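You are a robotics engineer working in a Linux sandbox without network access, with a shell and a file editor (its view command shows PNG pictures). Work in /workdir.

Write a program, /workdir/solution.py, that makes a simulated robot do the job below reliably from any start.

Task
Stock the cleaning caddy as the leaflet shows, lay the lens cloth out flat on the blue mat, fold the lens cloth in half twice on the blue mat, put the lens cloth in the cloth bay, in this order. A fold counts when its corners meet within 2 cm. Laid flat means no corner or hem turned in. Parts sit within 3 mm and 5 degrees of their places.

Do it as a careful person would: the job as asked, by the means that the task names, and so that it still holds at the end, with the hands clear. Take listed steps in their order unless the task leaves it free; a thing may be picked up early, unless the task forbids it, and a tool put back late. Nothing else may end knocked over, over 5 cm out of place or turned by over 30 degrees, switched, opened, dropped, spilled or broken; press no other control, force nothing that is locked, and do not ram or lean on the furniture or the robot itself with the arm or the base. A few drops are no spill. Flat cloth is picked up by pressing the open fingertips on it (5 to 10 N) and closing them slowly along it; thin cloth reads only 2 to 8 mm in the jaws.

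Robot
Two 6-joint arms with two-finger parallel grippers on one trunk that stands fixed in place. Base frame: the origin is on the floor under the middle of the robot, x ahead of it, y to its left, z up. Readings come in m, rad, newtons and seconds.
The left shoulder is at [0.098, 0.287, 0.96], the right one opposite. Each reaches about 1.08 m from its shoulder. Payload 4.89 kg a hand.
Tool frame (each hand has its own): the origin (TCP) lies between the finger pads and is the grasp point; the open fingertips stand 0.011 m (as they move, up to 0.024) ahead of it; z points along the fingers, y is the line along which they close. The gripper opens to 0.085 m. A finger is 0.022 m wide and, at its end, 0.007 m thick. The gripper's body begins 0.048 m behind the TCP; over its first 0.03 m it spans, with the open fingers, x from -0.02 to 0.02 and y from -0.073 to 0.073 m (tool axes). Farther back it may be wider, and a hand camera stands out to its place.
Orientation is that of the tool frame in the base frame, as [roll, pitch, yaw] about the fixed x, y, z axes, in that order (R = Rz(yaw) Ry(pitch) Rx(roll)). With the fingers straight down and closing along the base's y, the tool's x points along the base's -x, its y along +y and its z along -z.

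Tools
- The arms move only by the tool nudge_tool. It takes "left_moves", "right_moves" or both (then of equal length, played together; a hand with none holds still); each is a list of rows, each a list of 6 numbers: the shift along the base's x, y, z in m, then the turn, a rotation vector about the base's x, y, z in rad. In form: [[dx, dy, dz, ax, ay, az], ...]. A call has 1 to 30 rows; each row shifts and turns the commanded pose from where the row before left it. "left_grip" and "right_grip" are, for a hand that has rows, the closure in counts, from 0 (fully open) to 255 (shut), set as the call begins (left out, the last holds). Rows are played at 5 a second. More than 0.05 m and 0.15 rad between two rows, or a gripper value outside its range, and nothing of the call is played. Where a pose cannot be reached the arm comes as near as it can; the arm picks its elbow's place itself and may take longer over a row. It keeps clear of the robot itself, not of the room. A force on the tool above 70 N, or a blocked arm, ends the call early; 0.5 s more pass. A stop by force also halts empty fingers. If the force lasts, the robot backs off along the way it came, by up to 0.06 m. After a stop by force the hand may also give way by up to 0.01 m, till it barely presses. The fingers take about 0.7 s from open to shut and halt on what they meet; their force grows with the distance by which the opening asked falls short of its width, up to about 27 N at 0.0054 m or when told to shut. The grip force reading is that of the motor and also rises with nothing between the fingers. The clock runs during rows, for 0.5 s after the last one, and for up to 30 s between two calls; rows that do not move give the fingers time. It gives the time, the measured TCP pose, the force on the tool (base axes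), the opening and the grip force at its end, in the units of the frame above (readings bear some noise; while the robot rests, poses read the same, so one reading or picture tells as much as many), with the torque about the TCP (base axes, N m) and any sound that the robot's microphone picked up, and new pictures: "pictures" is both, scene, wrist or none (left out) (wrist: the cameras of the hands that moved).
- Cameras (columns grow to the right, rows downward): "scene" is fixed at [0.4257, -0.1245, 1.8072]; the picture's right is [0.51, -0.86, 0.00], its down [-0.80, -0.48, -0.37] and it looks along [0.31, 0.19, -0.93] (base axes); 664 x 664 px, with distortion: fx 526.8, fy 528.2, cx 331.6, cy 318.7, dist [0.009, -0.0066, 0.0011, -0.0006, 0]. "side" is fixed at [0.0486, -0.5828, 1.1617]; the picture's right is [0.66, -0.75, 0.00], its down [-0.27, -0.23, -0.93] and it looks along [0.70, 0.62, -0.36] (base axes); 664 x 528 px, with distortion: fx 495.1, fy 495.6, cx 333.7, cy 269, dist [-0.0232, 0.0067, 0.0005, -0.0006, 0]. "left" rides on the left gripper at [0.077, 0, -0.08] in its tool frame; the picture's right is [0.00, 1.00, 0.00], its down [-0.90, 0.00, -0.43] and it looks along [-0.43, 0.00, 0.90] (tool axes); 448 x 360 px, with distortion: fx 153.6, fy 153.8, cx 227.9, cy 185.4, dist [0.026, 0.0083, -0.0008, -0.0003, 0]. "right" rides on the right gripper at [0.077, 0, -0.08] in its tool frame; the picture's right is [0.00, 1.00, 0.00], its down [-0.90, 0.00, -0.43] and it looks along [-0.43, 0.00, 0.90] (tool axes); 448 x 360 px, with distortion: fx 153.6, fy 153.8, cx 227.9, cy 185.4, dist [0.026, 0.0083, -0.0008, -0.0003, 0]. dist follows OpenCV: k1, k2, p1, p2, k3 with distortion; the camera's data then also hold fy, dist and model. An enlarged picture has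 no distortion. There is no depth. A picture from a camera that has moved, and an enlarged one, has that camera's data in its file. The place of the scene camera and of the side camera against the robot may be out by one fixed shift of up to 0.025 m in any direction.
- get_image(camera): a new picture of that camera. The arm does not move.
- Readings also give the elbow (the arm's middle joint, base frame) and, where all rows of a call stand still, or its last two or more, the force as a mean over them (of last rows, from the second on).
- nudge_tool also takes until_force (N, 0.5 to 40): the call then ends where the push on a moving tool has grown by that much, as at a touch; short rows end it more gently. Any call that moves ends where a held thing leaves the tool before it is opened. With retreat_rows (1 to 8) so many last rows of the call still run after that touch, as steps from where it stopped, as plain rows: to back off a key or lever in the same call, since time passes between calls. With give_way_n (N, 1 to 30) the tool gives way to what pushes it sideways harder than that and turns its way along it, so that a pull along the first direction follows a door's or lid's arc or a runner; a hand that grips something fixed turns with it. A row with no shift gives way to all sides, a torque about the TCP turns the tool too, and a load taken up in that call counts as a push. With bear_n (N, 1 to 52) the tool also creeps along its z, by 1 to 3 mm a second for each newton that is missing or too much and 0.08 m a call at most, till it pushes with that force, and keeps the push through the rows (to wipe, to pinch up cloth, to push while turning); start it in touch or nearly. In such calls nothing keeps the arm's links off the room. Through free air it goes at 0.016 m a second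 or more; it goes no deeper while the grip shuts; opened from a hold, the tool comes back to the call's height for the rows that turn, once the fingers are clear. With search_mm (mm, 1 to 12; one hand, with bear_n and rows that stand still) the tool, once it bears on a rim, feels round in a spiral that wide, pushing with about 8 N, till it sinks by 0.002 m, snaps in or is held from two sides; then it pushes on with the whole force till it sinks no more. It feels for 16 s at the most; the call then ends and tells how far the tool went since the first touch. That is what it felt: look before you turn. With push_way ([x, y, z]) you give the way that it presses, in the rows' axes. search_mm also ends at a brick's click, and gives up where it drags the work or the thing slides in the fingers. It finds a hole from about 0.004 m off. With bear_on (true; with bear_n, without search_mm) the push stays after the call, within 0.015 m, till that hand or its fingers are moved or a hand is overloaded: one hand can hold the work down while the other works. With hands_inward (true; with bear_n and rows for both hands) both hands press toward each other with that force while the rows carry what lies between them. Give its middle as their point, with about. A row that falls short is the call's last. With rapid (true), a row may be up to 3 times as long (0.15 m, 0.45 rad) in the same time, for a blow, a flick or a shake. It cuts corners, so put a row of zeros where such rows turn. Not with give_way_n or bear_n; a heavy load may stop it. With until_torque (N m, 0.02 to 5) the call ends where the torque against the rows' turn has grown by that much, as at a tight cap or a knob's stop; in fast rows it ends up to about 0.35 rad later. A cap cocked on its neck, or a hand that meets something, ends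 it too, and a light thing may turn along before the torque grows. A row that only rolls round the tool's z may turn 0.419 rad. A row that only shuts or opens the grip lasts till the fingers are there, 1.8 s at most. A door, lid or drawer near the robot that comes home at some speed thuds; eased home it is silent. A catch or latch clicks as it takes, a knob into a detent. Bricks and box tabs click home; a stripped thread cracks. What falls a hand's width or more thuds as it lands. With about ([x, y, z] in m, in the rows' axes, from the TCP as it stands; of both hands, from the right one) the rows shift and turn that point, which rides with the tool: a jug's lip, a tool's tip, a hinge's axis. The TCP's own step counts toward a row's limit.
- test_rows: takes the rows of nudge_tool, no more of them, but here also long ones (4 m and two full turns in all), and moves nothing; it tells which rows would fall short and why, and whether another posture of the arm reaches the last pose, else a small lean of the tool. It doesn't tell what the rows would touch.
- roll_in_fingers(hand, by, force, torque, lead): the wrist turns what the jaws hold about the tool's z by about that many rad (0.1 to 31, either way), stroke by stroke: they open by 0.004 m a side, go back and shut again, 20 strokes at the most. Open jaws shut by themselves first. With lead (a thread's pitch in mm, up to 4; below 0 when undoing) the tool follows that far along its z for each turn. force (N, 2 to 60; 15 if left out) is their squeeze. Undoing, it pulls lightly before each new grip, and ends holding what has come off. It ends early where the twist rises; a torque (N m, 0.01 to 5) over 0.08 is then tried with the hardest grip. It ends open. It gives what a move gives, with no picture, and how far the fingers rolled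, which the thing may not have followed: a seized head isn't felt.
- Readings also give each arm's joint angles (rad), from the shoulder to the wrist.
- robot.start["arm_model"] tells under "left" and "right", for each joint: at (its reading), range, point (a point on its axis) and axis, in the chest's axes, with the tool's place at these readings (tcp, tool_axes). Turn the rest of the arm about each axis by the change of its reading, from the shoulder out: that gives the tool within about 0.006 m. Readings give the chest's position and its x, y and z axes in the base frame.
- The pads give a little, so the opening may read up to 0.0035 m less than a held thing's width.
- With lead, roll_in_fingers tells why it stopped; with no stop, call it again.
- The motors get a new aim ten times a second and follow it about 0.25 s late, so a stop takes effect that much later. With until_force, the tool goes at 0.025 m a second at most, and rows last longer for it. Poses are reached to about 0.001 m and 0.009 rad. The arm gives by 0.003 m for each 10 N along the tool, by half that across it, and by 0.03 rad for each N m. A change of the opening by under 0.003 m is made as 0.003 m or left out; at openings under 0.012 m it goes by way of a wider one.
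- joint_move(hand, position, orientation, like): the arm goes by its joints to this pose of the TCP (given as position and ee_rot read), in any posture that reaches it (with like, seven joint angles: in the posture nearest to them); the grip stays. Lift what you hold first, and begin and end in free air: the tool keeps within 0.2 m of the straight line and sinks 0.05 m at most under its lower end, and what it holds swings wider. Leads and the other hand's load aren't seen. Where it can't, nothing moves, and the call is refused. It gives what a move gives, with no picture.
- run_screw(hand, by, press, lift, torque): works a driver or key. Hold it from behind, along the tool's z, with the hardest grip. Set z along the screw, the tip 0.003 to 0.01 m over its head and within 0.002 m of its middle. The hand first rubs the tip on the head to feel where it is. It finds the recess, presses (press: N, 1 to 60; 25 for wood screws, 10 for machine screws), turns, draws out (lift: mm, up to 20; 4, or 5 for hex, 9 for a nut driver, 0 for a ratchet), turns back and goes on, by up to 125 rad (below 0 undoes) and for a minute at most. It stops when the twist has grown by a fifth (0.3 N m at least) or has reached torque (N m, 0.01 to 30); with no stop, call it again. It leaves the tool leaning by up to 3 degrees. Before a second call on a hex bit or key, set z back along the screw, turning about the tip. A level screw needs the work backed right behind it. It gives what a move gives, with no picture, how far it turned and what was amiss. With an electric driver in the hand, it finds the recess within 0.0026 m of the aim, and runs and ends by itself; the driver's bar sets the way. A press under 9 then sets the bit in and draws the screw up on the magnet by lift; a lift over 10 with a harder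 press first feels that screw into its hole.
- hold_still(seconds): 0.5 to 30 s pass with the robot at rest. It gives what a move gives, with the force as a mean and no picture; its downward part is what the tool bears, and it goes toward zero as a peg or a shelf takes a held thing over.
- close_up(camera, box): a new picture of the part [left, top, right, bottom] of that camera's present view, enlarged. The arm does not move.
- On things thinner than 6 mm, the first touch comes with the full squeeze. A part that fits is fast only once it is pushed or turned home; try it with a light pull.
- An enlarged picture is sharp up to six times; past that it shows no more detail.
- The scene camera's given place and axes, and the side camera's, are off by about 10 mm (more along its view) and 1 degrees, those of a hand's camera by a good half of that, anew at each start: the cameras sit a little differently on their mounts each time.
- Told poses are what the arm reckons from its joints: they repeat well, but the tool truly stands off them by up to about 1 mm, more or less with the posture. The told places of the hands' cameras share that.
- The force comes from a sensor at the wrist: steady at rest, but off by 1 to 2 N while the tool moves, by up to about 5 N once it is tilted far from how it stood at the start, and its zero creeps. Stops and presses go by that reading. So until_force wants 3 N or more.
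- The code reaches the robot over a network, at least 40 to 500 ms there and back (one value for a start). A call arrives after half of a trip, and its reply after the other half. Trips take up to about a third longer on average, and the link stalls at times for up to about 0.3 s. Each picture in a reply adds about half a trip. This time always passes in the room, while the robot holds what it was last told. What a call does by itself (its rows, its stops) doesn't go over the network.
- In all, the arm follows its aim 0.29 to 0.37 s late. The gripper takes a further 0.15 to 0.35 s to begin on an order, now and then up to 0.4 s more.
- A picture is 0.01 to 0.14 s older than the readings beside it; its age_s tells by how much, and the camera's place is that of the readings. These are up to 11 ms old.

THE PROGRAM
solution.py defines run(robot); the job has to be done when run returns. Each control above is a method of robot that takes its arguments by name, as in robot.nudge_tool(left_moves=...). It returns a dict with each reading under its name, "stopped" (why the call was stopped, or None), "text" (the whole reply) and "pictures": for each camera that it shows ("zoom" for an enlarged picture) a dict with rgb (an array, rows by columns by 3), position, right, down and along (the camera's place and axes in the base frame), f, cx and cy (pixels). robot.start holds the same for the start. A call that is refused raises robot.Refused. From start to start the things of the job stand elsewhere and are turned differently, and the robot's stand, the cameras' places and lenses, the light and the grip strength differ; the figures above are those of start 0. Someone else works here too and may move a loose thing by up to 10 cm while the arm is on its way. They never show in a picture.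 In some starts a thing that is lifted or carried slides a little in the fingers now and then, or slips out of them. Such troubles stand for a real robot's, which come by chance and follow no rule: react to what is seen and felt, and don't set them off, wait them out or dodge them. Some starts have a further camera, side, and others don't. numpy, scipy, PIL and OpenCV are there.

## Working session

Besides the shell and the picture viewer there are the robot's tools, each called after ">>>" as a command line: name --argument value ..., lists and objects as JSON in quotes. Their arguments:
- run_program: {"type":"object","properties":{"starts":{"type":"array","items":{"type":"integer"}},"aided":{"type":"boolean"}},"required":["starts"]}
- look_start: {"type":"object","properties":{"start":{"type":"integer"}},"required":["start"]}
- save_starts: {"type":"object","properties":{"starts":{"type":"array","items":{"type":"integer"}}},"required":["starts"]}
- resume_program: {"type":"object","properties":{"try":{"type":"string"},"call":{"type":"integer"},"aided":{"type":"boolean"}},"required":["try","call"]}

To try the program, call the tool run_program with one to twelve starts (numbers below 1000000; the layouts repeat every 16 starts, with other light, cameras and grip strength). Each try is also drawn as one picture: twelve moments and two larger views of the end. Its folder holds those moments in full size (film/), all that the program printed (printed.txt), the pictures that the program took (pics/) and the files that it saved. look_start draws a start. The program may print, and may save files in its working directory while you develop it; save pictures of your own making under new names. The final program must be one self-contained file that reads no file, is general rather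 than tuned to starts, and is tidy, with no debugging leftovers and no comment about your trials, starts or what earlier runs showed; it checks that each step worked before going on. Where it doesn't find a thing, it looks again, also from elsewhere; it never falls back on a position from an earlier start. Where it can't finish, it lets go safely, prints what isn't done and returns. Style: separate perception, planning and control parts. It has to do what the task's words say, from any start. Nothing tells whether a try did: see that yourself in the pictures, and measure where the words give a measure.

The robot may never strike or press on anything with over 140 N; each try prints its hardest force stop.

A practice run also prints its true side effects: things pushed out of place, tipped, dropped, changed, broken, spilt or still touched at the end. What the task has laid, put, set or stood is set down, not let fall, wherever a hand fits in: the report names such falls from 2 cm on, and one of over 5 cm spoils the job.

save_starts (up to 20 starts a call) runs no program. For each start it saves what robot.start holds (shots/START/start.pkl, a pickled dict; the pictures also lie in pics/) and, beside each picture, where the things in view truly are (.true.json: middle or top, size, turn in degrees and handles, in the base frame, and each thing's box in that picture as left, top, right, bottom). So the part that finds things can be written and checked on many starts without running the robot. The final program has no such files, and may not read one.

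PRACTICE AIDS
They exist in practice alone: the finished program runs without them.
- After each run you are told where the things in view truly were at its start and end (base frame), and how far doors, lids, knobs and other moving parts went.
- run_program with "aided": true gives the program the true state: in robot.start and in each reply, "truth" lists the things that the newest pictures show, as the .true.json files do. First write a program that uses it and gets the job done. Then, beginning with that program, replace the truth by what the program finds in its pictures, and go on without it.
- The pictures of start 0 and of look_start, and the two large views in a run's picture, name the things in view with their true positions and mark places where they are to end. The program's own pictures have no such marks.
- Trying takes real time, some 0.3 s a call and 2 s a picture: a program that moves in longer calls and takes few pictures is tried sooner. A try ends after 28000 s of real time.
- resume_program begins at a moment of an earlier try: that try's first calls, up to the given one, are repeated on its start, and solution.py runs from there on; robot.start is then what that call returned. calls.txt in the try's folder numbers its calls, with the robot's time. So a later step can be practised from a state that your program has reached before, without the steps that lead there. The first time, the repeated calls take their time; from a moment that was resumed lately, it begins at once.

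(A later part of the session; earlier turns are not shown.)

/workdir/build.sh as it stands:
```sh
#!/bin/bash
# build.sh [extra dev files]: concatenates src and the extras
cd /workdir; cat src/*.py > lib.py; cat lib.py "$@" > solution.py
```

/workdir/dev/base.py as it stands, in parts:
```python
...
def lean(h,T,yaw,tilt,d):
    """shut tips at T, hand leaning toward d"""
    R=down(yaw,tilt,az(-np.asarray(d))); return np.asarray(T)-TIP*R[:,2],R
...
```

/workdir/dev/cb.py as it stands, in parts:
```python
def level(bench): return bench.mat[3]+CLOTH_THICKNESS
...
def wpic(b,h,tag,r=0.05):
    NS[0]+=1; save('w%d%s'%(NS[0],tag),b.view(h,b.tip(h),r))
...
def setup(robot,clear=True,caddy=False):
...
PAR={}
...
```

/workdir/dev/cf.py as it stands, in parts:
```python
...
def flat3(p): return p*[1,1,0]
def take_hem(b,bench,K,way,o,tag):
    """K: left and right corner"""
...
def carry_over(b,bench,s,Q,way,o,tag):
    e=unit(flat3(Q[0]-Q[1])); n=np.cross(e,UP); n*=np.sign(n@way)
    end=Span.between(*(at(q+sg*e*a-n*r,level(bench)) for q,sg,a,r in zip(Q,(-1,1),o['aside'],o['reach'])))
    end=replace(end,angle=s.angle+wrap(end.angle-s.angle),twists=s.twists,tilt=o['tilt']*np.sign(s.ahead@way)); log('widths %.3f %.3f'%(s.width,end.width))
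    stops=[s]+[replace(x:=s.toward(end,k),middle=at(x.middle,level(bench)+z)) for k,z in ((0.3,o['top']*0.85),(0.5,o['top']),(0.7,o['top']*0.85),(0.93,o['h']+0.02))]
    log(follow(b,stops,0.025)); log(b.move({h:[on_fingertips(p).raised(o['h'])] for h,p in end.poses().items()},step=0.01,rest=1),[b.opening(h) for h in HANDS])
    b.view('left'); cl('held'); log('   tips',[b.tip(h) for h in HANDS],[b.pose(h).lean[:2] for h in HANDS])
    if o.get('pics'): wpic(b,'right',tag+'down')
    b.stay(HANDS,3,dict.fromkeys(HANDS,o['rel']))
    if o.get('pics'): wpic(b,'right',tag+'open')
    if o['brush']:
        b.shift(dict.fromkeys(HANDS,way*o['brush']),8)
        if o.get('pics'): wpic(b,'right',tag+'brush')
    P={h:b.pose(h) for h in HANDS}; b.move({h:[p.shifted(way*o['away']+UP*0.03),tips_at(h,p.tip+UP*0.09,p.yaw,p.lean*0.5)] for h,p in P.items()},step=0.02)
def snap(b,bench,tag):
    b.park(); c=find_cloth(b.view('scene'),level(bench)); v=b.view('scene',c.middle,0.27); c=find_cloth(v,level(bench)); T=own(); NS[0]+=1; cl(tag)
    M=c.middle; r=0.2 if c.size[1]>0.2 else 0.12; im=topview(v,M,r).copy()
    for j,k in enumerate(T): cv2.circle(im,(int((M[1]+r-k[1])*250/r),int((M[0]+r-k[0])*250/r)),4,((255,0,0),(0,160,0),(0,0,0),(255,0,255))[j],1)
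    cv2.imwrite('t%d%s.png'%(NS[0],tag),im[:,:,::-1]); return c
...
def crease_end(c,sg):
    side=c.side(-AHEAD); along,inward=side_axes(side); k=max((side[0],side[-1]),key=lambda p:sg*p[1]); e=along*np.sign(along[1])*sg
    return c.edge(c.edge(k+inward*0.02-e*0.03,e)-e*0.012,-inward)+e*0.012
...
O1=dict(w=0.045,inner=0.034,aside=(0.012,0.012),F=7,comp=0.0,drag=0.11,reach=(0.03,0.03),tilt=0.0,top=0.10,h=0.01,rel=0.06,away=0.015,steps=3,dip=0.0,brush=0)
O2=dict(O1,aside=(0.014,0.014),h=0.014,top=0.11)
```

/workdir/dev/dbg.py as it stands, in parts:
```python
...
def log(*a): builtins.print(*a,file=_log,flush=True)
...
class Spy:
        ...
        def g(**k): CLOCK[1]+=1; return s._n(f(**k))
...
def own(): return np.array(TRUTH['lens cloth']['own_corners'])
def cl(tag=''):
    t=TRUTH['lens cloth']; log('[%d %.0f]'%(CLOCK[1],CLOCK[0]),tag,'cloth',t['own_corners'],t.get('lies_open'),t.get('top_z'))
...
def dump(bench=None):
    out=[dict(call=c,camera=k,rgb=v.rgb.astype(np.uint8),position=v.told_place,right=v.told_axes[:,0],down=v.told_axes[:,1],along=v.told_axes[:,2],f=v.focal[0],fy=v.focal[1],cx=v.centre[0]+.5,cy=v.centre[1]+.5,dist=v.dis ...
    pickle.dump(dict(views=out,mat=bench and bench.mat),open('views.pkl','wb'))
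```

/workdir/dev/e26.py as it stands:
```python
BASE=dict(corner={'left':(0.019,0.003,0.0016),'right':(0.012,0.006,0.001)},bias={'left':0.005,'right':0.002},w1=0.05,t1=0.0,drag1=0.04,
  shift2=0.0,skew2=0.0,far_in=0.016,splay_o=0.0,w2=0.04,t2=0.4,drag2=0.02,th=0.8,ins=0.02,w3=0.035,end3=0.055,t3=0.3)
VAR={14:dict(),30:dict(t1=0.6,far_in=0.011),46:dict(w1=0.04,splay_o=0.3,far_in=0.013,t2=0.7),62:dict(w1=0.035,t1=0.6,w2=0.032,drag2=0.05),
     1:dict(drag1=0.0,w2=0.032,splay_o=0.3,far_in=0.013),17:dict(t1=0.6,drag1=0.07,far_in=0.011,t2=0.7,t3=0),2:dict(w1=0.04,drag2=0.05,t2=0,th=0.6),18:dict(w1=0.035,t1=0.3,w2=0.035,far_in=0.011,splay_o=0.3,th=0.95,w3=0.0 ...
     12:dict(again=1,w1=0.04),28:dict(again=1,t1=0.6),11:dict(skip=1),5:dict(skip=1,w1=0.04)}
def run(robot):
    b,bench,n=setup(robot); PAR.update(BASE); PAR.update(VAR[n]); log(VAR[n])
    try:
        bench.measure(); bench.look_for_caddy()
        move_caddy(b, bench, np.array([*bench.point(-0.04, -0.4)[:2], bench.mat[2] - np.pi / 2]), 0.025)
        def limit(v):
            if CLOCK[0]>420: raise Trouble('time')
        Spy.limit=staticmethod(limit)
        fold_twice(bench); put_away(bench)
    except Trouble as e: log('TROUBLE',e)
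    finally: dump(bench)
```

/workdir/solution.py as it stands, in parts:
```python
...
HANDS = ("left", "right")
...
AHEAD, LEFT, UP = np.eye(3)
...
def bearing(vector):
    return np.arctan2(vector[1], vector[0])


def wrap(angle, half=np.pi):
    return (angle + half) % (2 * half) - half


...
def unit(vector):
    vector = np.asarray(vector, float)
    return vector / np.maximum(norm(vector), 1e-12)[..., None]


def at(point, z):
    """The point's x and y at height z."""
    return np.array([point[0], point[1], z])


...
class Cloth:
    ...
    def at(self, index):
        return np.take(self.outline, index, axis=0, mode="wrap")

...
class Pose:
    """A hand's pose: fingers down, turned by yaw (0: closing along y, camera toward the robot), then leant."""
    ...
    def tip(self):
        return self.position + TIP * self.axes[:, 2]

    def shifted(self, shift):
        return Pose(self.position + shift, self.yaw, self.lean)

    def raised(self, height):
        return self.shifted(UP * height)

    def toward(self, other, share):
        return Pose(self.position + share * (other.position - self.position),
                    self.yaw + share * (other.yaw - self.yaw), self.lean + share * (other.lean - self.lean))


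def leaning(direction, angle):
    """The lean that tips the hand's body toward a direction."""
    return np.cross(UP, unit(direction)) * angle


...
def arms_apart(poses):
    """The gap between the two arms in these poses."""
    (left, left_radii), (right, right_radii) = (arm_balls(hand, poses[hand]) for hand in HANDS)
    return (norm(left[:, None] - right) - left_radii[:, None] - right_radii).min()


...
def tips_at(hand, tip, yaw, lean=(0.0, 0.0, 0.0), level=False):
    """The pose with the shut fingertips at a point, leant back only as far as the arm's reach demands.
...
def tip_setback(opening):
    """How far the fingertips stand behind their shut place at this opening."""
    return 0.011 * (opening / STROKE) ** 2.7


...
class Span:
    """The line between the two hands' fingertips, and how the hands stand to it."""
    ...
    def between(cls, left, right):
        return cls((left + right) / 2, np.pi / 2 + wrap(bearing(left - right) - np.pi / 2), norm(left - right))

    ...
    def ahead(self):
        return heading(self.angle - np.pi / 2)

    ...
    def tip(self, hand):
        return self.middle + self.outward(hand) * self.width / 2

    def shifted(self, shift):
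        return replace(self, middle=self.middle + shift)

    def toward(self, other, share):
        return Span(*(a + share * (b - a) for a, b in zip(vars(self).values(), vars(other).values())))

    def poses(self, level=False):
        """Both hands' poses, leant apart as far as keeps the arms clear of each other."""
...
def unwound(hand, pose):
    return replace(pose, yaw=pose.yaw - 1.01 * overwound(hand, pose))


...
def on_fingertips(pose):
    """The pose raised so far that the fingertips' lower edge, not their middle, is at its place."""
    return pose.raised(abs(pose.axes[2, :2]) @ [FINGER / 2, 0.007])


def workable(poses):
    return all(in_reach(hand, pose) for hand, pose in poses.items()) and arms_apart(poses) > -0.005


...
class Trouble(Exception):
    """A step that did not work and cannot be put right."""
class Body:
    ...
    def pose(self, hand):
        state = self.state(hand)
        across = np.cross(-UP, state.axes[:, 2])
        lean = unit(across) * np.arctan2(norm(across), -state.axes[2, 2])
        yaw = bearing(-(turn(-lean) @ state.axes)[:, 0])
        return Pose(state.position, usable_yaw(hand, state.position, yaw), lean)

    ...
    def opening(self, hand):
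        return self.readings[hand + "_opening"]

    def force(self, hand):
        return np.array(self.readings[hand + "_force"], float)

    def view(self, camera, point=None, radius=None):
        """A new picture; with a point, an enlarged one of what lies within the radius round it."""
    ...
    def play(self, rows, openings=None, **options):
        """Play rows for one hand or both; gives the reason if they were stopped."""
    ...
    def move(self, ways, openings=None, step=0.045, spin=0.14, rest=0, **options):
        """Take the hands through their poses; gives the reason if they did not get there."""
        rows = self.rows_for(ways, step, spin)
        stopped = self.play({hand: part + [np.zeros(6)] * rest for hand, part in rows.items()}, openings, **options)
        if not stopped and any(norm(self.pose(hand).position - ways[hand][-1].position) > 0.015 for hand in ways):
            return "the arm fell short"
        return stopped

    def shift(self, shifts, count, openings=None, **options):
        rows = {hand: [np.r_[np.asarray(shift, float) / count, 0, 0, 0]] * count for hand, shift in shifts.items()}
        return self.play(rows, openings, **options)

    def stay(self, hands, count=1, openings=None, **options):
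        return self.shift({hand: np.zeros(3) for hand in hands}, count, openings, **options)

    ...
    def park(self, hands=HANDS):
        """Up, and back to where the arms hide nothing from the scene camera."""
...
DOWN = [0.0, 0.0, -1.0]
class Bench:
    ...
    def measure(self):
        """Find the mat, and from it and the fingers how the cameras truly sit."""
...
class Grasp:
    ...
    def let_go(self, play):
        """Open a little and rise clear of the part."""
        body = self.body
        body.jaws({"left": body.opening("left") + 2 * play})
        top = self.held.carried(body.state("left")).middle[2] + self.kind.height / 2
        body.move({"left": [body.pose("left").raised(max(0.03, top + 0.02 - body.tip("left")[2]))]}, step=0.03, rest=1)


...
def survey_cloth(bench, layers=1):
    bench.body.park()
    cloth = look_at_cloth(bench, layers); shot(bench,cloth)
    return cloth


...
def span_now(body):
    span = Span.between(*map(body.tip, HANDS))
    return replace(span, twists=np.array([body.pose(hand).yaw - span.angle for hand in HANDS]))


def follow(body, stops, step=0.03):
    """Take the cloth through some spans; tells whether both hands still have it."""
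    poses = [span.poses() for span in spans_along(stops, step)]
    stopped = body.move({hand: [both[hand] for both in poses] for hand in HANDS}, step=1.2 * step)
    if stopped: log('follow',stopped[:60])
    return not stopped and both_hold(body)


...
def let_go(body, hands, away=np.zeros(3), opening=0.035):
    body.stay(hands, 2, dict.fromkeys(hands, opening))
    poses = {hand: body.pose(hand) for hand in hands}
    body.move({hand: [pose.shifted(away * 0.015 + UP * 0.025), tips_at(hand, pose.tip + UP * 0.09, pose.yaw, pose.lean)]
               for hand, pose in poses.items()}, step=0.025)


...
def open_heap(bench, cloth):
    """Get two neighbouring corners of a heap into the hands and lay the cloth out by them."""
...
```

```bash
cd /workdir; cat > dev/cg.py <<'E'
def stroke(b,P,n,steps,F,tag=None):
    """P: poses at contact; steps per hand: (shift, opening, dip)"""
    dips={h:steps[h][0][2] for h in P}
    for k in range(1,len(next(iter(steps.values())))):
        rows={}; op={}
        cnt=max(2,int(max(abs(steps[h][k][0]) for h in P)/0.006)+1)
        for h in P:
            d,w,dip=steps[h][k]; r=leaning(-n,dip-dips[h]); rows[h]=[np.r_[(n*d+np.cross(r,UP*0.023))/cnt,r/cnt]]*cnt; op[h]=w; dips[h]=dip
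        b.play(rows,op,bear_n=F,push_way=DOWN)
        h=list(P)[-1]; log('      step',b.tip(h),b.opening(h),b.force(h))
        if tag: wpic(b,h,tag); cl('      ')
def start_pose(h,K,e,n,g,yaw,lean):
    """K corner, e direction along the hem into the cloth, n inward"""
    inner,w,dip=g['steps'][0]
    return tips_at(h,K+e*g.get('aside',0.016)+n*(inner-w/2),yaw,lean+leaning(-n,dip),True)
def down(b,P,G,F):
    W={h:G[h]['steps'][0][1] for h in P}
    log(b.move({h:[tips_at(h,p.tip+UP*0.09,p.yaw,p.lean),p.raised(0.025)] for h,p in P.items()},W,rest=1))
    b.move({h:[p.raised(0.004-tip_setback(W[h]))] for h,p in P.items()},step=0.02); b.stay(P,4,bear_n=F,push_way=DOWN)
def left_trial(b,bench,g):
    T=own(); K=at((T[0]+T[3])/2,level(bench)); K[0]=T[0][0]; K[1]=T[0][1] if g.get('static') else max(T[0][1],T[3][1]); n=-LEFT; e=-AHEAD; yaw=0.0
    if g.get('diag'):
        inner,w,dip=g['steps'][0]; p=tips_at('left',K+unit(n+e)*g['diag'],np.pi/4,level=True)
    else: p=start_pose('left',K,e,n,g,yaw,np.zeros(3))
    P={'left':on_fingertips(p)}; log('LEFT',g); down(b,P,{'left':g},g.get('F',7)); stroke(b,P,n,{'left':g['steps']},g.get('F',7),'Ls')
    b.shift({'left':UP*0.05+n*0.02},4); wpic(b,'left','Lup'); cl('Lup'); T=own(); log('RESULT L open %.4f'%b.opening('left'),'A',np.round((T[0]-b.tip('left'))*1000),'D',np.round((T[3]-b.tip('left'))*1000))
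    b.move({'left':[tips_at('left',K+n*0.012+e*0.016+UP*0.006,b.pose('left').yaw)]},step=0.02); let_go(b,['left'],-n,0.05)
def F2(b,bench,c,o,g,Q):
    T=own(); K=at(T[1],level(bench)); K[1]=T[1][1] if g.get('static') else min(T[1][1],T[2][1]); C=at(crease_end(c,-1),level(bench)); log('RIGHT',g,o)
    e=unit(flat3(C-K)); n=np.cross(e,UP); n*=np.sign(n[1]); ang=bearing(e)%(2*np.pi)
    N=len(g['steps']); gl=dict(aside=0.016,steps=g['steps'] if o['same'] else [(0.034,0.045,0.0)]+[(0,0.045,0)]*(N-2)+[(0,0,0)])
    P={'left':on_fingertips(start_pose('left',C,-e,n,gl,ang-np.pi,leaning(e,0.45))),'right':on_fingertips(start_pose('right',K,e,n,g,ang,np.zeros(3)))}
    P={h:unwound(h,p) for h,p in P.items()}; log(workable(P),arms_apart(P),[(p.yaw,p.lean) for p in P.values()])
    down(b,P,{'left':gl,'right':g},g.get('F',7)); stroke(b,P,n,{'left':gl['steps'],'right':g['steps']},g.get('F',7),'Rs')
    s=replace(span_now(b),splay=np.array([0.45,0])); s=replace(s,angle=np.pi+wrap(s.angle-np.pi),twists=np.array([-np.pi,0.0])); s2=s.shifted(UP*0.05+n*0.02)
    follow(b,[s,s2],0.02); wpic(b,'right','Rup'); cl('Rup'); T=own(); log('RESULT R open',[b.opening(h) for h in HANDS],'B',np.round((T[1]-b.tip('right'))*1000),'C',np.round((T[2]-b.tip('right'))*1000))
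    carry_over(b,bench,s2,Q,LEFT,o,'f2'); return snap(b,bench,'f2')
def carry_over(b,bench,s,Q,way,o,tag):
    e=unit(flat3(Q[0]-Q[1])); n=np.cross(e,UP); n*=np.sign(n@way)
    end=Span.between(*(at(q+sg*e*a-n*r,level(bench)) for q,sg,a,r in zip(Q,(-1,1),o['aside'],o['reach'])))
    end=replace(end,angle=s.angle+wrap(end.angle-s.angle),twists=s.twists,splay=s.splay,tilt=o['tilt']*np.sign(s.ahead@way)); log('widths %.3f %.3f'%(s.width,end.width))
    stops=[s]+[replace(x:=s.toward(end,k),middle=at(x.middle,level(bench)+z)) for k,z in ((0.3,o['top']*0.85),(0.5,o['top']),(0.7,o['top']*0.85),(0.93,o['h']+0.02))]
    log(follow(b,stops,0.025)); log(b.move({h:[on_fingertips(p).raised(o['h'])] for h,p in end.poses().items()},step=0.01,rest=1),[b.opening(h) for h in HANDS])
    wpic(b,'right',tag+'down'); cl('held'); log('   tips',[b.tip(h) for h in HANDS],[b.pose(h).lean[:2] for h in HANDS])
    b.stay(HANDS,3,dict.fromkeys(HANDS,o['rel']))
    if o['brush']:
        b.shift(dict.fromkeys(HANDS,-UP*o['dz']),2); b.shift(dict.fromkeys(HANDS,way*o['brush']),8,**(dict(bear_n=o['bF'],push_way=DOWN) if o['bF'] else {})); log('   brushed',[b.tip(h) for h in HANDS],[b.force(h) for h in HANDS])
    b.shift(dict.fromkeys(HANDS,way*o['away']+UP*0.03),2); b.shift(dict.fromkeys(HANDS,UP*0.06),2)
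    if tag=='f2': b.park(['left'])
def F1(b,bench,o):
    T=own(); s=take_hem(b,bench,T[[3,2]],AHEAD,o,'f1'); s2=s.shifted(-AHEAD*o['drag']); log(follow(b,[s,s2],0.02)); b.view('scene')
    carry_over(b,bench,s2,own()[[0,1]]+np.outer(o['skew'],LEFT),AHEAD,o,'f1'); return snap(b,bench,'f1')
O1.update(dz=0,bF=0,skew=(0,0)); O2=dict(O1,aside=(0.016,0.016),h=0.014,top=0.11,same=0,reach=(0.03,0.035))
G=dict(
 A1=dict(steps=[(.018,.039,.09),(.015,.039,.09),(.0065,.026,.11),(.0065,.013,.16),(.0065,0,.16)]),
 B1=dict(steps=[(.018,.036,.09),(.036,.036,.09),(0,0,.09)]),
 B2=dict(steps=[(.025,.045,.07),(.038,.045,.07),(0,0,.07)]),
 B3=dict(steps=[(.014,.030,.10),(.032,.03,.10),(0,0,.10)]),
 B4=dict(steps=[(.020,.040,.04),(.045,.04,.04),(0,0,.04)]),
 C1=dict(steps=[(.02,.032,0),(.019,.032,0),(0,.032,.07),(.014,.032,.07),(0,0,.07)]),
 C2=dict(steps=[(.02,.032,0),(.019,.032,0),(0,.032,.07),(.005,.022,.1),(.005,.012,.16),(.006,0,.16)]),
 C3=dict(steps=[(.025,.038,0),(.020,.038,0),(0,.038,.10),(.019,0,.10)]),
 S1=dict(static=1,steps=[(.040,.035,.07),(.006,.023,.1),(.006,.012,.16),(.006,0,.16)]),
 S2=dict(static=1,steps=[(.045,.040,.08),(0,0,.08)]),
 L1=dict(steps=[(.065,.078,.045),(.01,.058,.06),(.01,.038,.09),(.01,.018,.12),(.009,0,.12)]),
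 L2=dict(steps=[(.075,.085,.04),(0,0,.04)]),
 D1=dict(diag=.025,steps=[(0,.075,0),(0,.04,0),(0,0,0)]),
 D2=dict(diag=.016,steps=[(0,.06,0),(0,.03,0),(0,0,0)]),
 H1=dict(F=25,steps=[(.05,.042,0),(0,0,0)]))
E
cat > dev/e28.py <<'E'
exec(open('/workdir/dev/e26.py').read().split('VAR=')[0])
BR=dict(rel=0.02,brush=0.045,dz=0.004); PR=dict(rel=0.02,brush=0.04,dz=0.005,bF=2)
VAR={1:('B1','B2',{},{}),17:('B2','B1',BR,BR),33:('A1','C1',PR,PR),49:('C1','A1',dict(h=0.004),dict(same=1)),
     14:('C2','B3',dict(reach=(.024,.026)),dict(BR,same=1)),30:('B3','C2',dict(h=0.02,reach=(.024,.026)),dict(tilt=0.3)),46:('L1','S1',dict(skew=(.008,.013)),BR),62:('D1','S2',dict(PR,skew=(.008,.013)),dict(h=0.008)),
     78:('D2','B4',dict(rel=0.085,away=0.04),dict(PR,same=1)),2:('L2','C3',dict(BR,brush=0.06,dz=0.006),dict(rel=0.08)),18:('H1','L1',dict(w=0.04,inner=0.03),BR),34:('C3','B1',dict(w=0.05,inner=0.028),dict(same=1,h=0.02))}
def run(robot):
    b,bench,n=setup(robot); PAR.update(BASE); gl,gr,o1,o2=VAR[n]; log(VAR[n])
    try:
        bench.measure()
        def limit(v):
            if CLOCK[0]>290: raise Trouble('time')
        Spy.limit=staticmethod(limit)
        open_heap(bench,survey_cloth(bench)); b.view('scene')
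        c=F1(b,bench,dict(O1,**o1)); T=own(); Q=[crease_end(c,1),(T[0]+T[3])/2]; Q[1][0]=T[0][0]
        left_trial(b,bench,G[gl]); b.view('scene'); b.move({'left':[Pose(np.array([0.55,0.0,0.95]),0.0)]})
        F2(b,bench,c,dict(O2,**o2),G[gr],Q); log('target',Q)
    except Trouble as e: log('TROUBLE',e)
    finally: dump(bench)
E
./build.sh dev/dbg.py dev/cb.py dev/cf.py dev/cg.py dev/e28.py; python3 -c "
import ast;ast.parse(open('solution.py').read())"; python3 -m pyflakes solution.py 2>/dev/null | grep undefined
```

```text
(no output)
```

>>> run_program --starts '[1,17,33,49,14,30,46,62,78,2,18,34]' --aided true

```text
start 1: the program ran to its end; ended at 248 s after 131 calls; force stops 0; side effects: cc cleaner on the floor; cc rinse on the floor; cc swabs on the floor; cc brush on the floor; cc loupe on the floor; cc tissue on the floor; picture: runs/035_start1/film.png
truly, at the start (base frame, m): cleaning caddy middle [0.748, -0.5, 0.755], turned 2.0 degrees; lens cleaner bottle middle [0.803, 0.126, 0.786], turned 124.0 degrees; rinse bottle middle [0.762, 0.287, 0.786], turned 41.0 degrees; air blower middle [0.738, 0.406, 0.801], turned -100.0 degrees; swab tube middle [0.842, 0.359, 0.782], turned -139.0 degrees; lens brush middle [0.694, 0.305, 0.787], turned 165.0 degrees; loupe middle [0.661, 0.241, 0.767], turned -180.0 degrees; lens tissue pack middle [0.66, 0.157, 0.776], turned -102.0 degrees; lens cloth middle [0.906, 0.209, 0.747], its own corners [[0.894, 0.301, 0.756], [0.889, 0.083, 0.741], [0.914, 0.247, 0.744], [0.916, 0.154, 0.757]], 35% lying open; blue mat top [0.818, -0.125, 0.742], turned -90.0 degrees; cloth bay top [0.75, -0.566, 0.744], turned 2.0 degrees
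truly, at the end (base frame, m): cleaning caddy middle [0.748, -0.5, 0.755], turned 2.0 degrees; lens cleaner bottle middle [0.419, 0.282, 0.018], turned 39.0 degrees; rinse bottle middle [0.616, 0.498, 0.018], turned 20.0 degrees; air blower middle [0.738, 0.406, 0.801], turned -100.0 degrees; swab tube middle [0.557, 0.693, 0.015], turned 166.0 degrees; lens brush middle [0.416, 0.433, 0.012], turned -5.0 degrees; loupe middle [0.484, 0.337, 0.027], turned 144.0 degrees; lens tissue pack middle [0.307, -0.421, 0.036], turned 75.0 degrees; lens cloth middle [0.766, -0.083, 0.748], its own corners [[0.838, 0.056, 0.751], [0.849, -0.219, 0.743], [0.808, -0.21, 0.761], [0.769, 0.066, 0.766]], 43% lying open; blue mat top [0.818, -0.125, 0.742], turned -90.0 degrees; cloth bay top [0.75, -0.566, 0.744], turned 2.0 degrees

start 17: the program ran to its end; ended at 244 s after 131 calls; force stops 0; side effects: cc cleaner on the floor; cc rinse on the floor; cc swabs on the floor; cc brush on the floor; cc loupe on the floor; cc tissue on the floor; picture: runs/035_start17/film.png
truly, at the start (base frame, m): cleaning caddy middle [0.748, -0.5, 0.755], turned 2.0 degrees; lens cleaner bottle middle [0.803, 0.126, 0.786], turned 124.0 degrees; rinse bottle middle [0.762, 0.287, 0.786], turned 41.0 degrees; air blower middle [0.738, 0.406, 0.801], turned -100.0 degrees; swab tube middle [0.842, 0.359, 0.782], turned -139.0 degrees; lens brush middle [0.694, 0.305, 0.787], turned 165.0 degrees; loupe middle [0.661, 0.241, 0.767], turned -180.0 degrees; lens tissue pack middle [0.66, 0.157, 0.776], turned -102.0 degrees; lens cloth middle [0.906, 0.209, 0.747], its own corners [[0.894, 0.301, 0.756], [0.889, 0.083, 0.741], [0.914, 0.247, 0.744], [0.916, 0.154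, 0.757]], 35% lying open; blue mat top [0.818, -0.125, 0.742], turned -90.0 degrees; cloth bay top [0.75, -0.566, 0.744], turned 2.0 degrees
truly, at the end (base frame, m): cleaning caddy middle [0.748, -0.5, 0.755], turned 2.0 degrees; lens cleaner bottle middle [0.48, 0.177, 0.046], turned 123.0 degrees; rinse bottle middle [0.481, 0.334, 0.046], turned 31.0 degrees; air blower middle [0.738, 0.406, 0.801], turned -100.0 degrees; swab tube middle [0.319, 0.413, 0.015], turned 12.0 degrees; lens brush middle [0.61, 0.513, 0.012], turned 34.0 degrees; loupe middle [0.478, 0.281, 0.027], turned -174.0 degrees; lens tissue pack middle [0.289, 0.236, 0.011], turned -96.0 degrees; lens cloth middle [0.775, -0.03, 0.754], its own corners [[0.828, 0.052, 0.743], [0.83, 0.027, 0.766], [0.843, 0.056, 0.76], [0.831, 0.034, 0.745]], 23% lying open; blue mat top [0.818, -0.125, 0.742], turned -90.0 degrees; cloth bay top [0.75, -0.566, 0.744], turned 2.0 degrees

start 33: the program ran to its end; ended at 291 s after 151 calls; force stops 0; side effects: cc cleaner on the floor; cc rinse on the floor; cc swabs on the floor; cc brush on the floor; cc loupe on the floor; cc tissue on the floor; picture: runs/035_start33/film.png
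truly, at the start (base frame, m): cleaning caddy middle [0.748, -0.5, 0.755], turned 2.0 degrees; lens cleaner bottle middle [0.803, 0.126, 0.786], turned 124.0 degrees; rinse bottle middle [0.762, 0.287, 0.786], turned 41.0 degrees; air blower middle [0.738, 0.406, 0.801], turned -100.0 degrees; swab tube middle [0.842, 0.359, 0.782], turned -139.0 degrees; lens brush middle [0.694, 0.305, 0.787], turned 165.0 degrees; loupe middle [0.661, 0.241, 0.767], turned -180.0 degrees; lens tissue pack middle [0.66, 0.157, 0.776], turned -102.0 degrees; lens cloth middle [0.906, 0.209, 0.747], its own corners [[0.894, 0.301, 0.756], [0.889, 0.083, 0.741], [0.914, 0.247, 0.744], [0.916, 0.154, 0.757]], 35% lying open; blue mat top [0.818, -0.125, 0.742], turned -90.0 degrees; cloth bay top [0.75, -0.566, 0.744], turned 2.0 degrees
truly, at the end (base frame, m): cleaning caddy middle [0.748, -0.5, 0.755], turned 2.0 degrees; lens cleaner bottle middle [0.509, 0.075, 0.018], turned -170.0 degrees; rinse bottle middle [0.498, 0.501, 0.018], turned -6.0 degrees; air blower middle [0.738, 0.406, 0.801], turned -100.0 degrees; swab tube middle [0.481, 0.41, 0.042], turned -151.0 degrees; lens brush middle [0.417, 0.315, 0.012], turned -44.0 degrees; loupe middle [0.663, 0.318, 0.021], turned 96.0 degrees; lens tissue pack middle [0.48, 0.206, 0.036], turned -112.0 degrees; lens cloth middle [0.796, -0.044, 0.753], its own corners [[0.836, 0.021, 0.743], [0.852, 0.01, 0.757], [0.869, 0.05, 0.746], [0.861, 0.018, 0.743]], 25% lying open; blue mat top [0.818, -0.125, 0.742], turned -90.0 degrees; cloth bay top [0.75, -0.566, 0.744], turned 2.0 degrees; leaflet middle [1.146, -0.141, 0.873], turned -93.0 degrees

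start 49: the program ran to its end; ended at 262 s after 143 calls; force stops 0; side effects: cc cleaner on the floor; cc rinse on the floor; cc swabs on the floor; cc brush on the floor; cc loupe on the floor; cc tissue on the floor; picture: runs/035_start49/film.png
truly, at the start (base frame, m): cleaning caddy middle [0.748, -0.5, 0.755], turned 2.0 degrees; lens cleaner bottle middle [0.803, 0.126, 0.786], turned 124.0 degrees; rinse bottle middle [0.762, 0.287, 0.786], turned 41.0 degrees; air blower middle [0.738, 0.406, 0.801], turned -100.0 degrees; swab tube middle [0.842, 0.359, 0.782], turned -139.0 degrees; lens brush middle [0.694, 0.305, 0.787], turned 165.0 degrees; loupe middle [0.661, 0.241, 0.767], turned -180.0 degrees; lens tissue pack middle [0.66, 0.157, 0.776], turned -102.0 degrees; lens cloth middle [0.906, 0.209, 0.747], its own corners [[0.894, 0.301, 0.756], [0.889, 0.083, 0.741], [0.914, 0.247, 0.744], [0.916, 0.154, 0.757]], 35% lying open; blue mat top [0.818, -0.125, 0.742], turned -90.0 degrees; cloth bay top [0.75, -0.566, 0.744], turned 2.0 degrees
truly, at the end (base frame, m): cleaning caddy middle [0.748, -0.5, 0.755], turned 2.0 degrees; lens cleaner bottle middle [0.481, 0.176, 0.046], turned 124.0 degrees; rinse bottle middle [0.481, 0.337, 0.046], turned 35.0 degrees; air blower middle [0.738, 0.406, 0.801], turned -100.0 degrees; swab tube middle [0.556, 0.048, 0.015], turned -169.0 degrees; lens brush middle [0.614, 0.215, 0.012], turned -22.0 degrees; loupe middle [0.481, 0.28, 0.027], turned -176.0 degrees; lens tissue pack middle [0.565, 0.734, 0.036], turned -99.0 degrees; lens cloth middle [0.767, -0.067, 0.75], its own corners [[0.807, 0.049, 0.758], [0.826, -0.23, 0.743], [0.802, 0.025, 0.76], [0.814, 0.018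, 0.761]], 34% lying open; blue mat top [0.818, -0.125, 0.742], turned -90.0 degrees; cloth bay top [0.75, -0.566, 0.744], turned 2.0 degrees

start 14: the program ran to its end; ended at 266 s after 155 calls; force stops 0; side effects: cc cleaner on the floor; cc rinse on the floor; cc blower on the floor; cc swabs on the floor; cc loupe on the floor; cc tissue on the floor; picture: runs/035_start14/film.png
truly, at the start (base frame, m): cleaning caddy middle [0.79, -0.414, 0.755], turned 96.0 degrees; lens cleaner bottle middle [0.714, 0.153, 0.786], turned -45.0 degrees; rinse bottle middle [0.643, 0.147, 0.786], turned -80.0 degrees; air blower middle [0.799, 0.206, 0.801], turned -88.0 degrees; swab tube middle [0.646, 0.393, 0.782], turned -19.0 degrees; lens brush middle [0.775, 0.454, 0.787], turned 88.0 degrees; loupe middle [0.757, 0.372, 0.767], turned 134.0 degrees; lens tissue pack middle [0.684, 0.22, 0.776], turned -158.0 degrees; lens cloth middle [0.906, 0.259, 0.747], its own corners [[0.894, 0.351, 0.756], [0.889, 0.133, 0.741], [0.914, 0.297, 0.744], [0.916, 0.204, 0.757]], 35% lying open; blue mat top [0.818, -0.075, 0.742], turned -90.0 degrees; cloth bay top [0.855, -0.406, 0.744], turned 96.0 degrees
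truly, at the end (base frame, m): cleaning caddy middle [0.79, -0.414, 0.755], turned 96.0 degrees; lens cleaner bottle middle [-0.049, 0.379, 0.018], turned -118.0 degrees; rinse bottle middle [0.548, -0.01, 0.018], turned -93.0 degrees; air blower middle [0.538, -0.417, 0.024], turned 51.0 degrees; swab tube middle [0.535, 0.467, 0.015], turned -66.0 degrees; lens brush middle [0.775, 0.454, 0.787], turned 88.0 degrees; loupe middle [0.445, 0.047, 0.021], turned -133.0 degrees; lens tissue pack middle [0.43, 0.296, 0.011], turned -152.0 degrees; lens cloth middle [0.771, -0.058, 0.746], its own corners [[0.828, 0.093, 0.753], [0.839, -0.202, 0.743], [0.855, -0.195, 0.751], [0.839, 0.082, 0.746]], 52% lying open; blue mat top [0.818, -0.075, 0.742], turned -90.0 degrees; cloth bay top [0.855, -0.406, 0.744], turned 96.0 degrees

start 30: the program ran to its end; ended at 227 s after 133 calls; force stops 0; side effects: cc cleaner on the floor; cc rinse on the floor; cc blower on the floor; cc swabs on the floor; cc loupe on the floor; cc tissue on the floor; picture: runs/035_start30/film.png
truly, at the start (base frame, m): cleaning caddy middle [0.79, -0.413, 0.755], turned 96.0 degrees; lens cleaner bottle middle [0.713, 0.153, 0.786], turned -45.0 degrees; rinse bottle middle [0.643, 0.147, 0.786], turned -80.0 degrees; air blower middle [0.799, 0.206, 0.801], turned -88.0 degrees; swab tube middle [0.646, 0.393, 0.782], turned -19.0 degrees; lens brush middle [0.775, 0.454, 0.787], turned 88.0 degrees; loupe middle [0.757, 0.372, 0.767], turned 134.0 degrees; lens tissue pack middle [0.684, 0.22, 0.776], turned -158.0 degrees; lens cloth middle [0.906, 0.26, 0.747], its own corners [[0.894, 0.352, 0.756], [0.889, 0.134, 0.741], [0.914, 0.298, 0.744], [0.916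, 0.205, 0.757]], 35% lying open; blue mat top [0.818, -0.075, 0.742], turned -90.0 degrees; cloth bay top [0.855, -0.406, 0.744], turned 96.0 degrees
truly, at the end (base frame, m): cleaning caddy middle [0.79, -0.413, 0.755], turned 96.0 degrees; lens cleaner bottle middle [0.356, -0.216, 0.018], turned 94.0 degrees; rinse bottle middle [0.618, 0.494, 0.018], turned 57.0 degrees; air blower middle [0.547, 0.224, 0.024], turned -114.0 degrees; swab tube middle [0.553, 0.789, 0.015], turned -10.0 degrees; lens brush middle [0.775, 0.454, 0.787], turned 88.0 degrees; loupe middle [0.483, 0.446, 0.021], turned 174.0 degrees; lens tissue pack middle [0.464, 0.332, 0.011], turned -160.0 degrees; lens cloth middle [0.767, -0.062, 0.747], its own corners [[0.828, 0.092, 0.752], [0.828, -0.204, 0.743], [0.838, -0.202, 0.758], [0.85, 0.045, 0.743]], 50% lying open; blue mat top [0.818, -0.075, 0.742], turned -90.0 degrees; cloth bay top [0.855, -0.406, 0.744], turned 96.0 degrees

start 46: the program ran to its end; ended at 292 s after 136 calls; force stops 0; side effects: cc cleaner on the floor; cc rinse on the floor; cc blower on the floor; cc swabs on the floor; cc loupe on the floor; cc tissue on the floor; picture: runs/035_start46/film.png
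truly, at the start (base frame, m): cleaning caddy middle [0.79, -0.414, 0.755], turned 96.0 degrees; lens cleaner bottle middle [0.714, 0.153, 0.786], turned -45.0 degrees; rinse bottle middle [0.643, 0.147, 0.786], turned -80.0 degrees; air blower middle [0.799, 0.206, 0.801], turned -88.0 degrees; swab tube middle [0.646, 0.393, 0.782], turned -19.0 degrees; lens brush middle [0.775, 0.454, 0.787], turned 88.0 degrees; loupe middle [0.757, 0.372, 0.767], turned 134.0 degrees; lens tissue pack middle [0.684, 0.22, 0.776], turned -158.0 degrees; lens cloth middle [0.906, 0.259, 0.747], its own corners [[0.894, 0.351, 0.756], [0.889, 0.133, 0.741], [0.914, 0.297, 0.744], [0.916, 0.204, 0.757]], 35% lying open; blue mat top [0.818, -0.075, 0.742], turned -90.0 degrees; cloth bay top [0.855, -0.406, 0.744], turned 96.0 degrees
truly, at the end (base frame, m): cleaning caddy middle [0.79, -0.414, 0.755], turned 96.0 degrees; lens cleaner bottle middle [0.257, 0.221, 0.018], turned 31.0 degrees; rinse bottle middle [0.206, 0.168, 0.018], turned -93.0 degrees; air blower middle [0.448, 0.62, 0.024], turned 32.0 degrees; swab tube middle [0.566, 0.425, 0.015], turned 30.0 degrees; lens brush middle [0.775, 0.454, 0.787], turned 88.0 degrees; loupe middle [0.292, 0.354, 0.021], turned 110.0 degrees; lens tissue pack middle [0.705, 0.284, 0.028], turned 74.0 degrees; lens cloth middle [0.777, -0.041, 0.751], its own corners [[0.853, 0.093, 0.747], [0.84, -0.145, 0.75], [0.817, -0.145, 0.753], [0.78, 0.078, 0.747]], 37% lying open; blue mat top [0.818, -0.075, 0.742], turned -90.0 degrees; cloth bay top [0.855, -0.406, 0.744], turned 96.0 degrees; leaflet middle [1.152, -0.174, 0.873], turned -84.0 degrees

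start 62: the program ran to its end; ended at 221 s after 127 calls; force stops 0; side effects: cc cleaner on the floor; cc rinse on the floor; cc blower on the floor; cc swabs on the floor; cc loupe on the floor; cc tissue on the floor; picture: runs/035_start62/film.png
truly, at the start (base frame, m): cleaning caddy middle [0.79, -0.413, 0.755], turned 96.0 degrees; lens cleaner bottle middle [0.713, 0.153, 0.786], turned -45.0 degrees; rinse bottle middle [0.643, 0.147, 0.786], turned -80.0 degrees; air blower middle [0.799, 0.206, 0.801], turned -88.0 degrees; swab tube middle [0.646, 0.393, 0.782], turned -19.0 degrees; lens brush middle [0.775, 0.454, 0.787], turned 88.0 degrees; loupe middle [0.757, 0.372, 0.767], turned 134.0 degrees; lens tissue pack middle [0.684, 0.22, 0.776], turned -158.0 degrees; lens cloth middle [0.906, 0.26, 0.747], its own corners [[0.894, 0.352, 0.756], [0.889, 0.134, 0.741], [0.914, 0.298, 0.744], [0.916, 0.205, 0.757]], 35% lying open; blue mat top [0.818, -0.075, 0.742], turned -90.0 degrees; cloth bay top [0.855, -0.406, 0.744], turned 96.0 degrees
truly, at the end (base frame, m): cleaning caddy middle [0.79, -0.413, 0.755], turned 96.0 degrees; lens cleaner bottle middle [0.47, 0.26, 0.018], turned 9.0 degrees; rinse bottle middle [0.393, 0.496, 0.018], turned 15.0 degrees; air blower middle [0.513, 0.496, 0.024], turned -1.0 degrees; swab tube middle [0.626, 0.625, 0.015], turned -39.0 degrees; lens brush middle [0.775, 0.454, 0.787], turned 88.0 degrees; loupe middle [0.272, 0.047, 0.021], turned 59.0 degrees; lens tissue pack middle [0.617, 0.47, 0.028], turned -30.0 degrees; lens cloth middle [0.773, -0.057, 0.747], its own corners [[0.807, 0.097, 0.748], [0.836, -0.203, 0.743], [0.883, -0.171, 0.752], [0.801, 0.099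, 0.774]], 52% lying open; blue mat top [0.818, -0.075, 0.742], turned -90.0 degrees; cloth bay top [0.855, -0.406, 0.744], turned 96.0 degrees

start 78: the program ran to its end; ended at 238 s after 133 calls; force stops 0; side effects: cc cleaner on the floor; cc blower on the floor; cc swabs on the floor; cc loupe on the floor; cc tissue on the floor; picture: runs/035_start78/film.png
truly, at the start (base frame, m): cleaning caddy middle [0.79, -0.414, 0.755], turned 96.0 degrees; lens cleaner bottle middle [0.714, 0.153, 0.786], turned -45.0 degrees; rinse bottle middle [0.643, 0.147, 0.786], turned -80.0 degrees; air blower middle [0.799, 0.206, 0.801], turned -88.0 degrees; swab tube middle [0.646, 0.393, 0.782], turned -19.0 degrees; lens brush middle [0.775, 0.454, 0.787], turned 88.0 degrees; loupe middle [0.757, 0.372, 0.767], turned 134.0 degrees; lens tissue pack middle [0.684, 0.22, 0.776], turned -158.0 degrees; lens cloth middle [0.906, 0.259, 0.747], its own corners [[0.894, 0.351, 0.756], [0.889, 0.133, 0.741], [0.914, 0.297, 0.744], [0.916, 0.204, 0.757]], 35% lying open; blue mat top [0.818, -0.075, 0.742], turned -90.0 degrees; cloth bay top [0.855, -0.406, 0.744], turned 96.0 degrees
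truly, at the end (base frame, m): cleaning caddy middle [0.79, -0.414, 0.755], turned 96.0 degrees; lens cleaner bottle middle [0.477, 0.111, 0.018], turned -1.0 degrees; rinse bottle middle [0.616, 0.193, 0.758], turned -151.0 degrees; air blower middle [0.467, 0.791, 0.024], turned 1.0 degrees; swab tube middle [0.557, 0.262, 0.015], turned 12.0 degrees; lens brush middle [0.775, 0.454, 0.787], turned 88.0 degrees; loupe middle [0.481, 0.422, 0.027], turned 127.0 degrees; lens tissue pack middle [0.378, 0.315, 0.011], turned 7.0 degrees; lens cloth middle [0.758, 0.026, 0.751], its own corners [[0.816, 0.084, 0.743], [0.814, 0.081, 0.769], [0.838, 0.09, 0.749], [0.82, 0.095, 0.752]], 28% lying open; blue mat top [0.818, -0.075, 0.742], turned -90.0 degrees; cloth bay top [0.855, -0.406, 0.744], turned 96.0 degrees

start 2: the program ran to its end; ended at 215 s after 125 calls; force stops 0; side effects: cc cleaner on the floor; cc rinse on the floor; cc swabs on the floor; cc loupe on the floor; cc tissue on the floor; picture: runs/035_start2/film.png
truly, at the start (base frame, m): cleaning caddy middle [0.825, -0.462, 0.755], turned 7.0 degrees; lens cleaner bottle middle [0.737, 0.232, 0.786], turned -125.0 degrees; rinse bottle middle [0.705, 0.131, 0.787], turned -165.0 degrees; air blower middle [0.877, 0.423, 0.801], turned 94.0 degrees; swab tube middle [0.677, 0.19, 0.782], turned 110.0 degrees; lens brush middle [0.914, 0.489, 0.787], turned 180.0 degrees; loupe middle [0.718, 0.394, 0.767], turned -62.0 degrees; lens tissue pack middle [0.818, 0.272, 0.776], turned 48.0 degrees; lens cloth middle [0.956, 0.259, 0.747], its own corners [[0.944, 0.351, 0.756], [0.939, 0.133, 0.741], [0.964, 0.297, 0.744], [0.966, 0.204, 0.757]], 35% lying open;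 blue mat top [0.868, -0.075, 0.742], turned -90.0 degrees; cloth bay top [0.834, -0.528, 0.744], turned 7.0 degrees
truly, at the end (base frame, m): cleaning caddy middle [0.825, -0.462, 0.755], turned 7.0 degrees; lens cleaner bottle middle [0.403, 0.313, 0.018], turned -92.0 degrees; rinse bottle middle [0.556, 0.202, 0.018], turned -65.0 degrees; air blower middle [0.877, 0.423, 0.801], turned 94.0 degrees; swab tube middle [1.004, 0.235, 0.015], turned 164.0 degrees; lens brush middle [0.914, 0.489, 0.787], turned 180.0 degrees; loupe middle [0.478, 0.442, 0.027], turned -38.0 degrees; lens tissue pack middle [0.48, 0.322, 0.036], turned 58.0 degrees; lens cloth middle [0.833, -0.039, 0.749], its own corners [[0.884, 0.084, 0.743], [0.886, -0.19, 0.743], [0.929, -0.166, 0.745], [0.883, 0.101, 0.756]], 50% lying open; blue mat top [0.868, -0.075, 0.742], turned -90.0 degrees; cloth bay top [0.834, -0.528, 0.744], turned 7.0 degrees

start 18: the program ran to its end; ended at 229 s after 135 calls; force stops 0; side effects: cc cleaner on the floor; cc rinse on the floor; cc swabs on the floor; cc loupe on the floor; cc tissue on the floor; picture: runs/035_start18/film.png
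truly, at the start (base frame, m): cleaning caddy middle [0.825, -0.462, 0.755], turned 7.0 degrees; lens cleaner bottle middle [0.737, 0.232, 0.786], turned -125.0 degrees; rinse bottle middle [0.705, 0.131, 0.787], turned -165.0 degrees; air blower middle [0.877, 0.423, 0.801], turned 94.0 degrees; swab tube middle [0.677, 0.19, 0.782], turned 110.0 degrees; lens brush middle [0.914, 0.489, 0.787], turned 180.0 degrees; loupe middle [0.718, 0.394, 0.767], turned -62.0 degrees; lens tissue pack middle [0.818, 0.272, 0.776], turned 48.0 degrees; lens cloth middle [0.956, 0.259, 0.747], its own corners [[0.944, 0.351, 0.756], [0.939, 0.133, 0.741], [0.964, 0.297, 0.744], [0.966, 0.204, 0.757]], 35% lying open; blue mat top [0.868, -0.075, 0.742], turned -90.0 degrees; cloth bay top [0.834, -0.528, 0.744], turned 7.0 degrees
truly, at the end (base frame, m): cleaning caddy middle [0.825, -0.462, 0.755], turned 7.0 degrees; lens cleaner bottle middle [0.505, 0.22, 0.018], turned -162.0 degrees; rinse bottle middle [0.462, 0.135, 0.018], turned 172.0 degrees; air blower middle [0.877, 0.423, 0.801], turned 94.0 degrees; swab tube middle [0.577, -0.115, 0.015], turned -168.0 degrees; lens brush middle [0.914, 0.489, 0.787], turned 180.0 degrees; loupe middle [0.496, 0.437, 0.027], turned -48.0 degrees; lens tissue pack middle [0.383, 0.578, 0.011], turned -121.0 degrees; lens cloth middle [0.816, -0.045, 0.747], its own corners [[0.872, 0.088, 0.743], [0.874, -0.205, 0.743], [0.932, -0.147, 0.743], [0.846, 0.085, 0.743]], 54% lying open; blue mat top [0.868, -0.075, 0.742], turned -90.0 degrees; cloth bay top [0.834, -0.528, 0.744], turned 7.0 degrees

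start 34: the program ran to its end; ended at 246 s after 131 calls; force stops 0; side effects: cc cleaner on the floor; cc rinse on the floor; cc swabs on the floor; cc loupe on the floor; cc tissue on the floor; picture: runs/035_start34/film.png
truly, at the start (base frame, m): cleaning caddy middle [0.825, -0.462, 0.755], turned 7.0 degrees; lens cleaner bottle middle [0.737, 0.232, 0.786], turned -125.0 degrees; rinse bottle middle [0.705, 0.131, 0.787], turned -165.0 degrees; air blower middle [0.877, 0.423, 0.801], turned 94.0 degrees; swab tube middle [0.677, 0.19, 0.782], turned 110.0 degrees; lens brush middle [0.914, 0.489, 0.787], turned 180.0 degrees; loupe middle [0.718, 0.394, 0.767], turned -62.0 degrees; lens tissue pack middle [0.818, 0.272, 0.776], turned 48.0 degrees; lens cloth middle [0.956, 0.259, 0.747], its own corners [[0.944, 0.351, 0.756], [0.939, 0.133, 0.741], [0.964, 0.297, 0.744], [0.966, 0.204, 0.757]], 35% lying open; blue mat top [0.868, -0.075, 0.742], turned -90.0 degrees; cloth bay top [0.834, -0.528, 0.744], turned 7.0 degrees
truly, at the end (base frame, m): cleaning caddy middle [0.825, -0.462, 0.755], turned 7.0 degrees; lens cleaner bottle middle [0.488, 0.343, 0.018], turned -2.0 degrees; rinse bottle middle [0.395, 0.122, 0.018], turned 10.0 degrees; air blower middle [0.877, 0.423, 0.801], turned 94.0 degrees; swab tube middle [-2.484, -0.596, 0.015], turned -37.0 degrees; lens brush middle [0.914, 0.489, 0.787], turned 180.0 degrees; loupe middle [0.448, 0.401, 0.027], turned -54.0 degrees; lens tissue pack middle [0.413, 0.331, 0.011], turned 84.0 degrees; lens cloth middle [0.917, 0.269, 0.747], its own corners [[0.862, 0.369, 0.771], [0.793, 0.165, 0.743], [0.937, 0.297, 0.744], [0.932, 0.212, 0.763]], 41% lying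 open; blue mat top [0.868, -0.075, 0.742], turned -90.0 degrees; cloth bay top [0.834, -0.528, 0.744], turned 7.0 degrees
```

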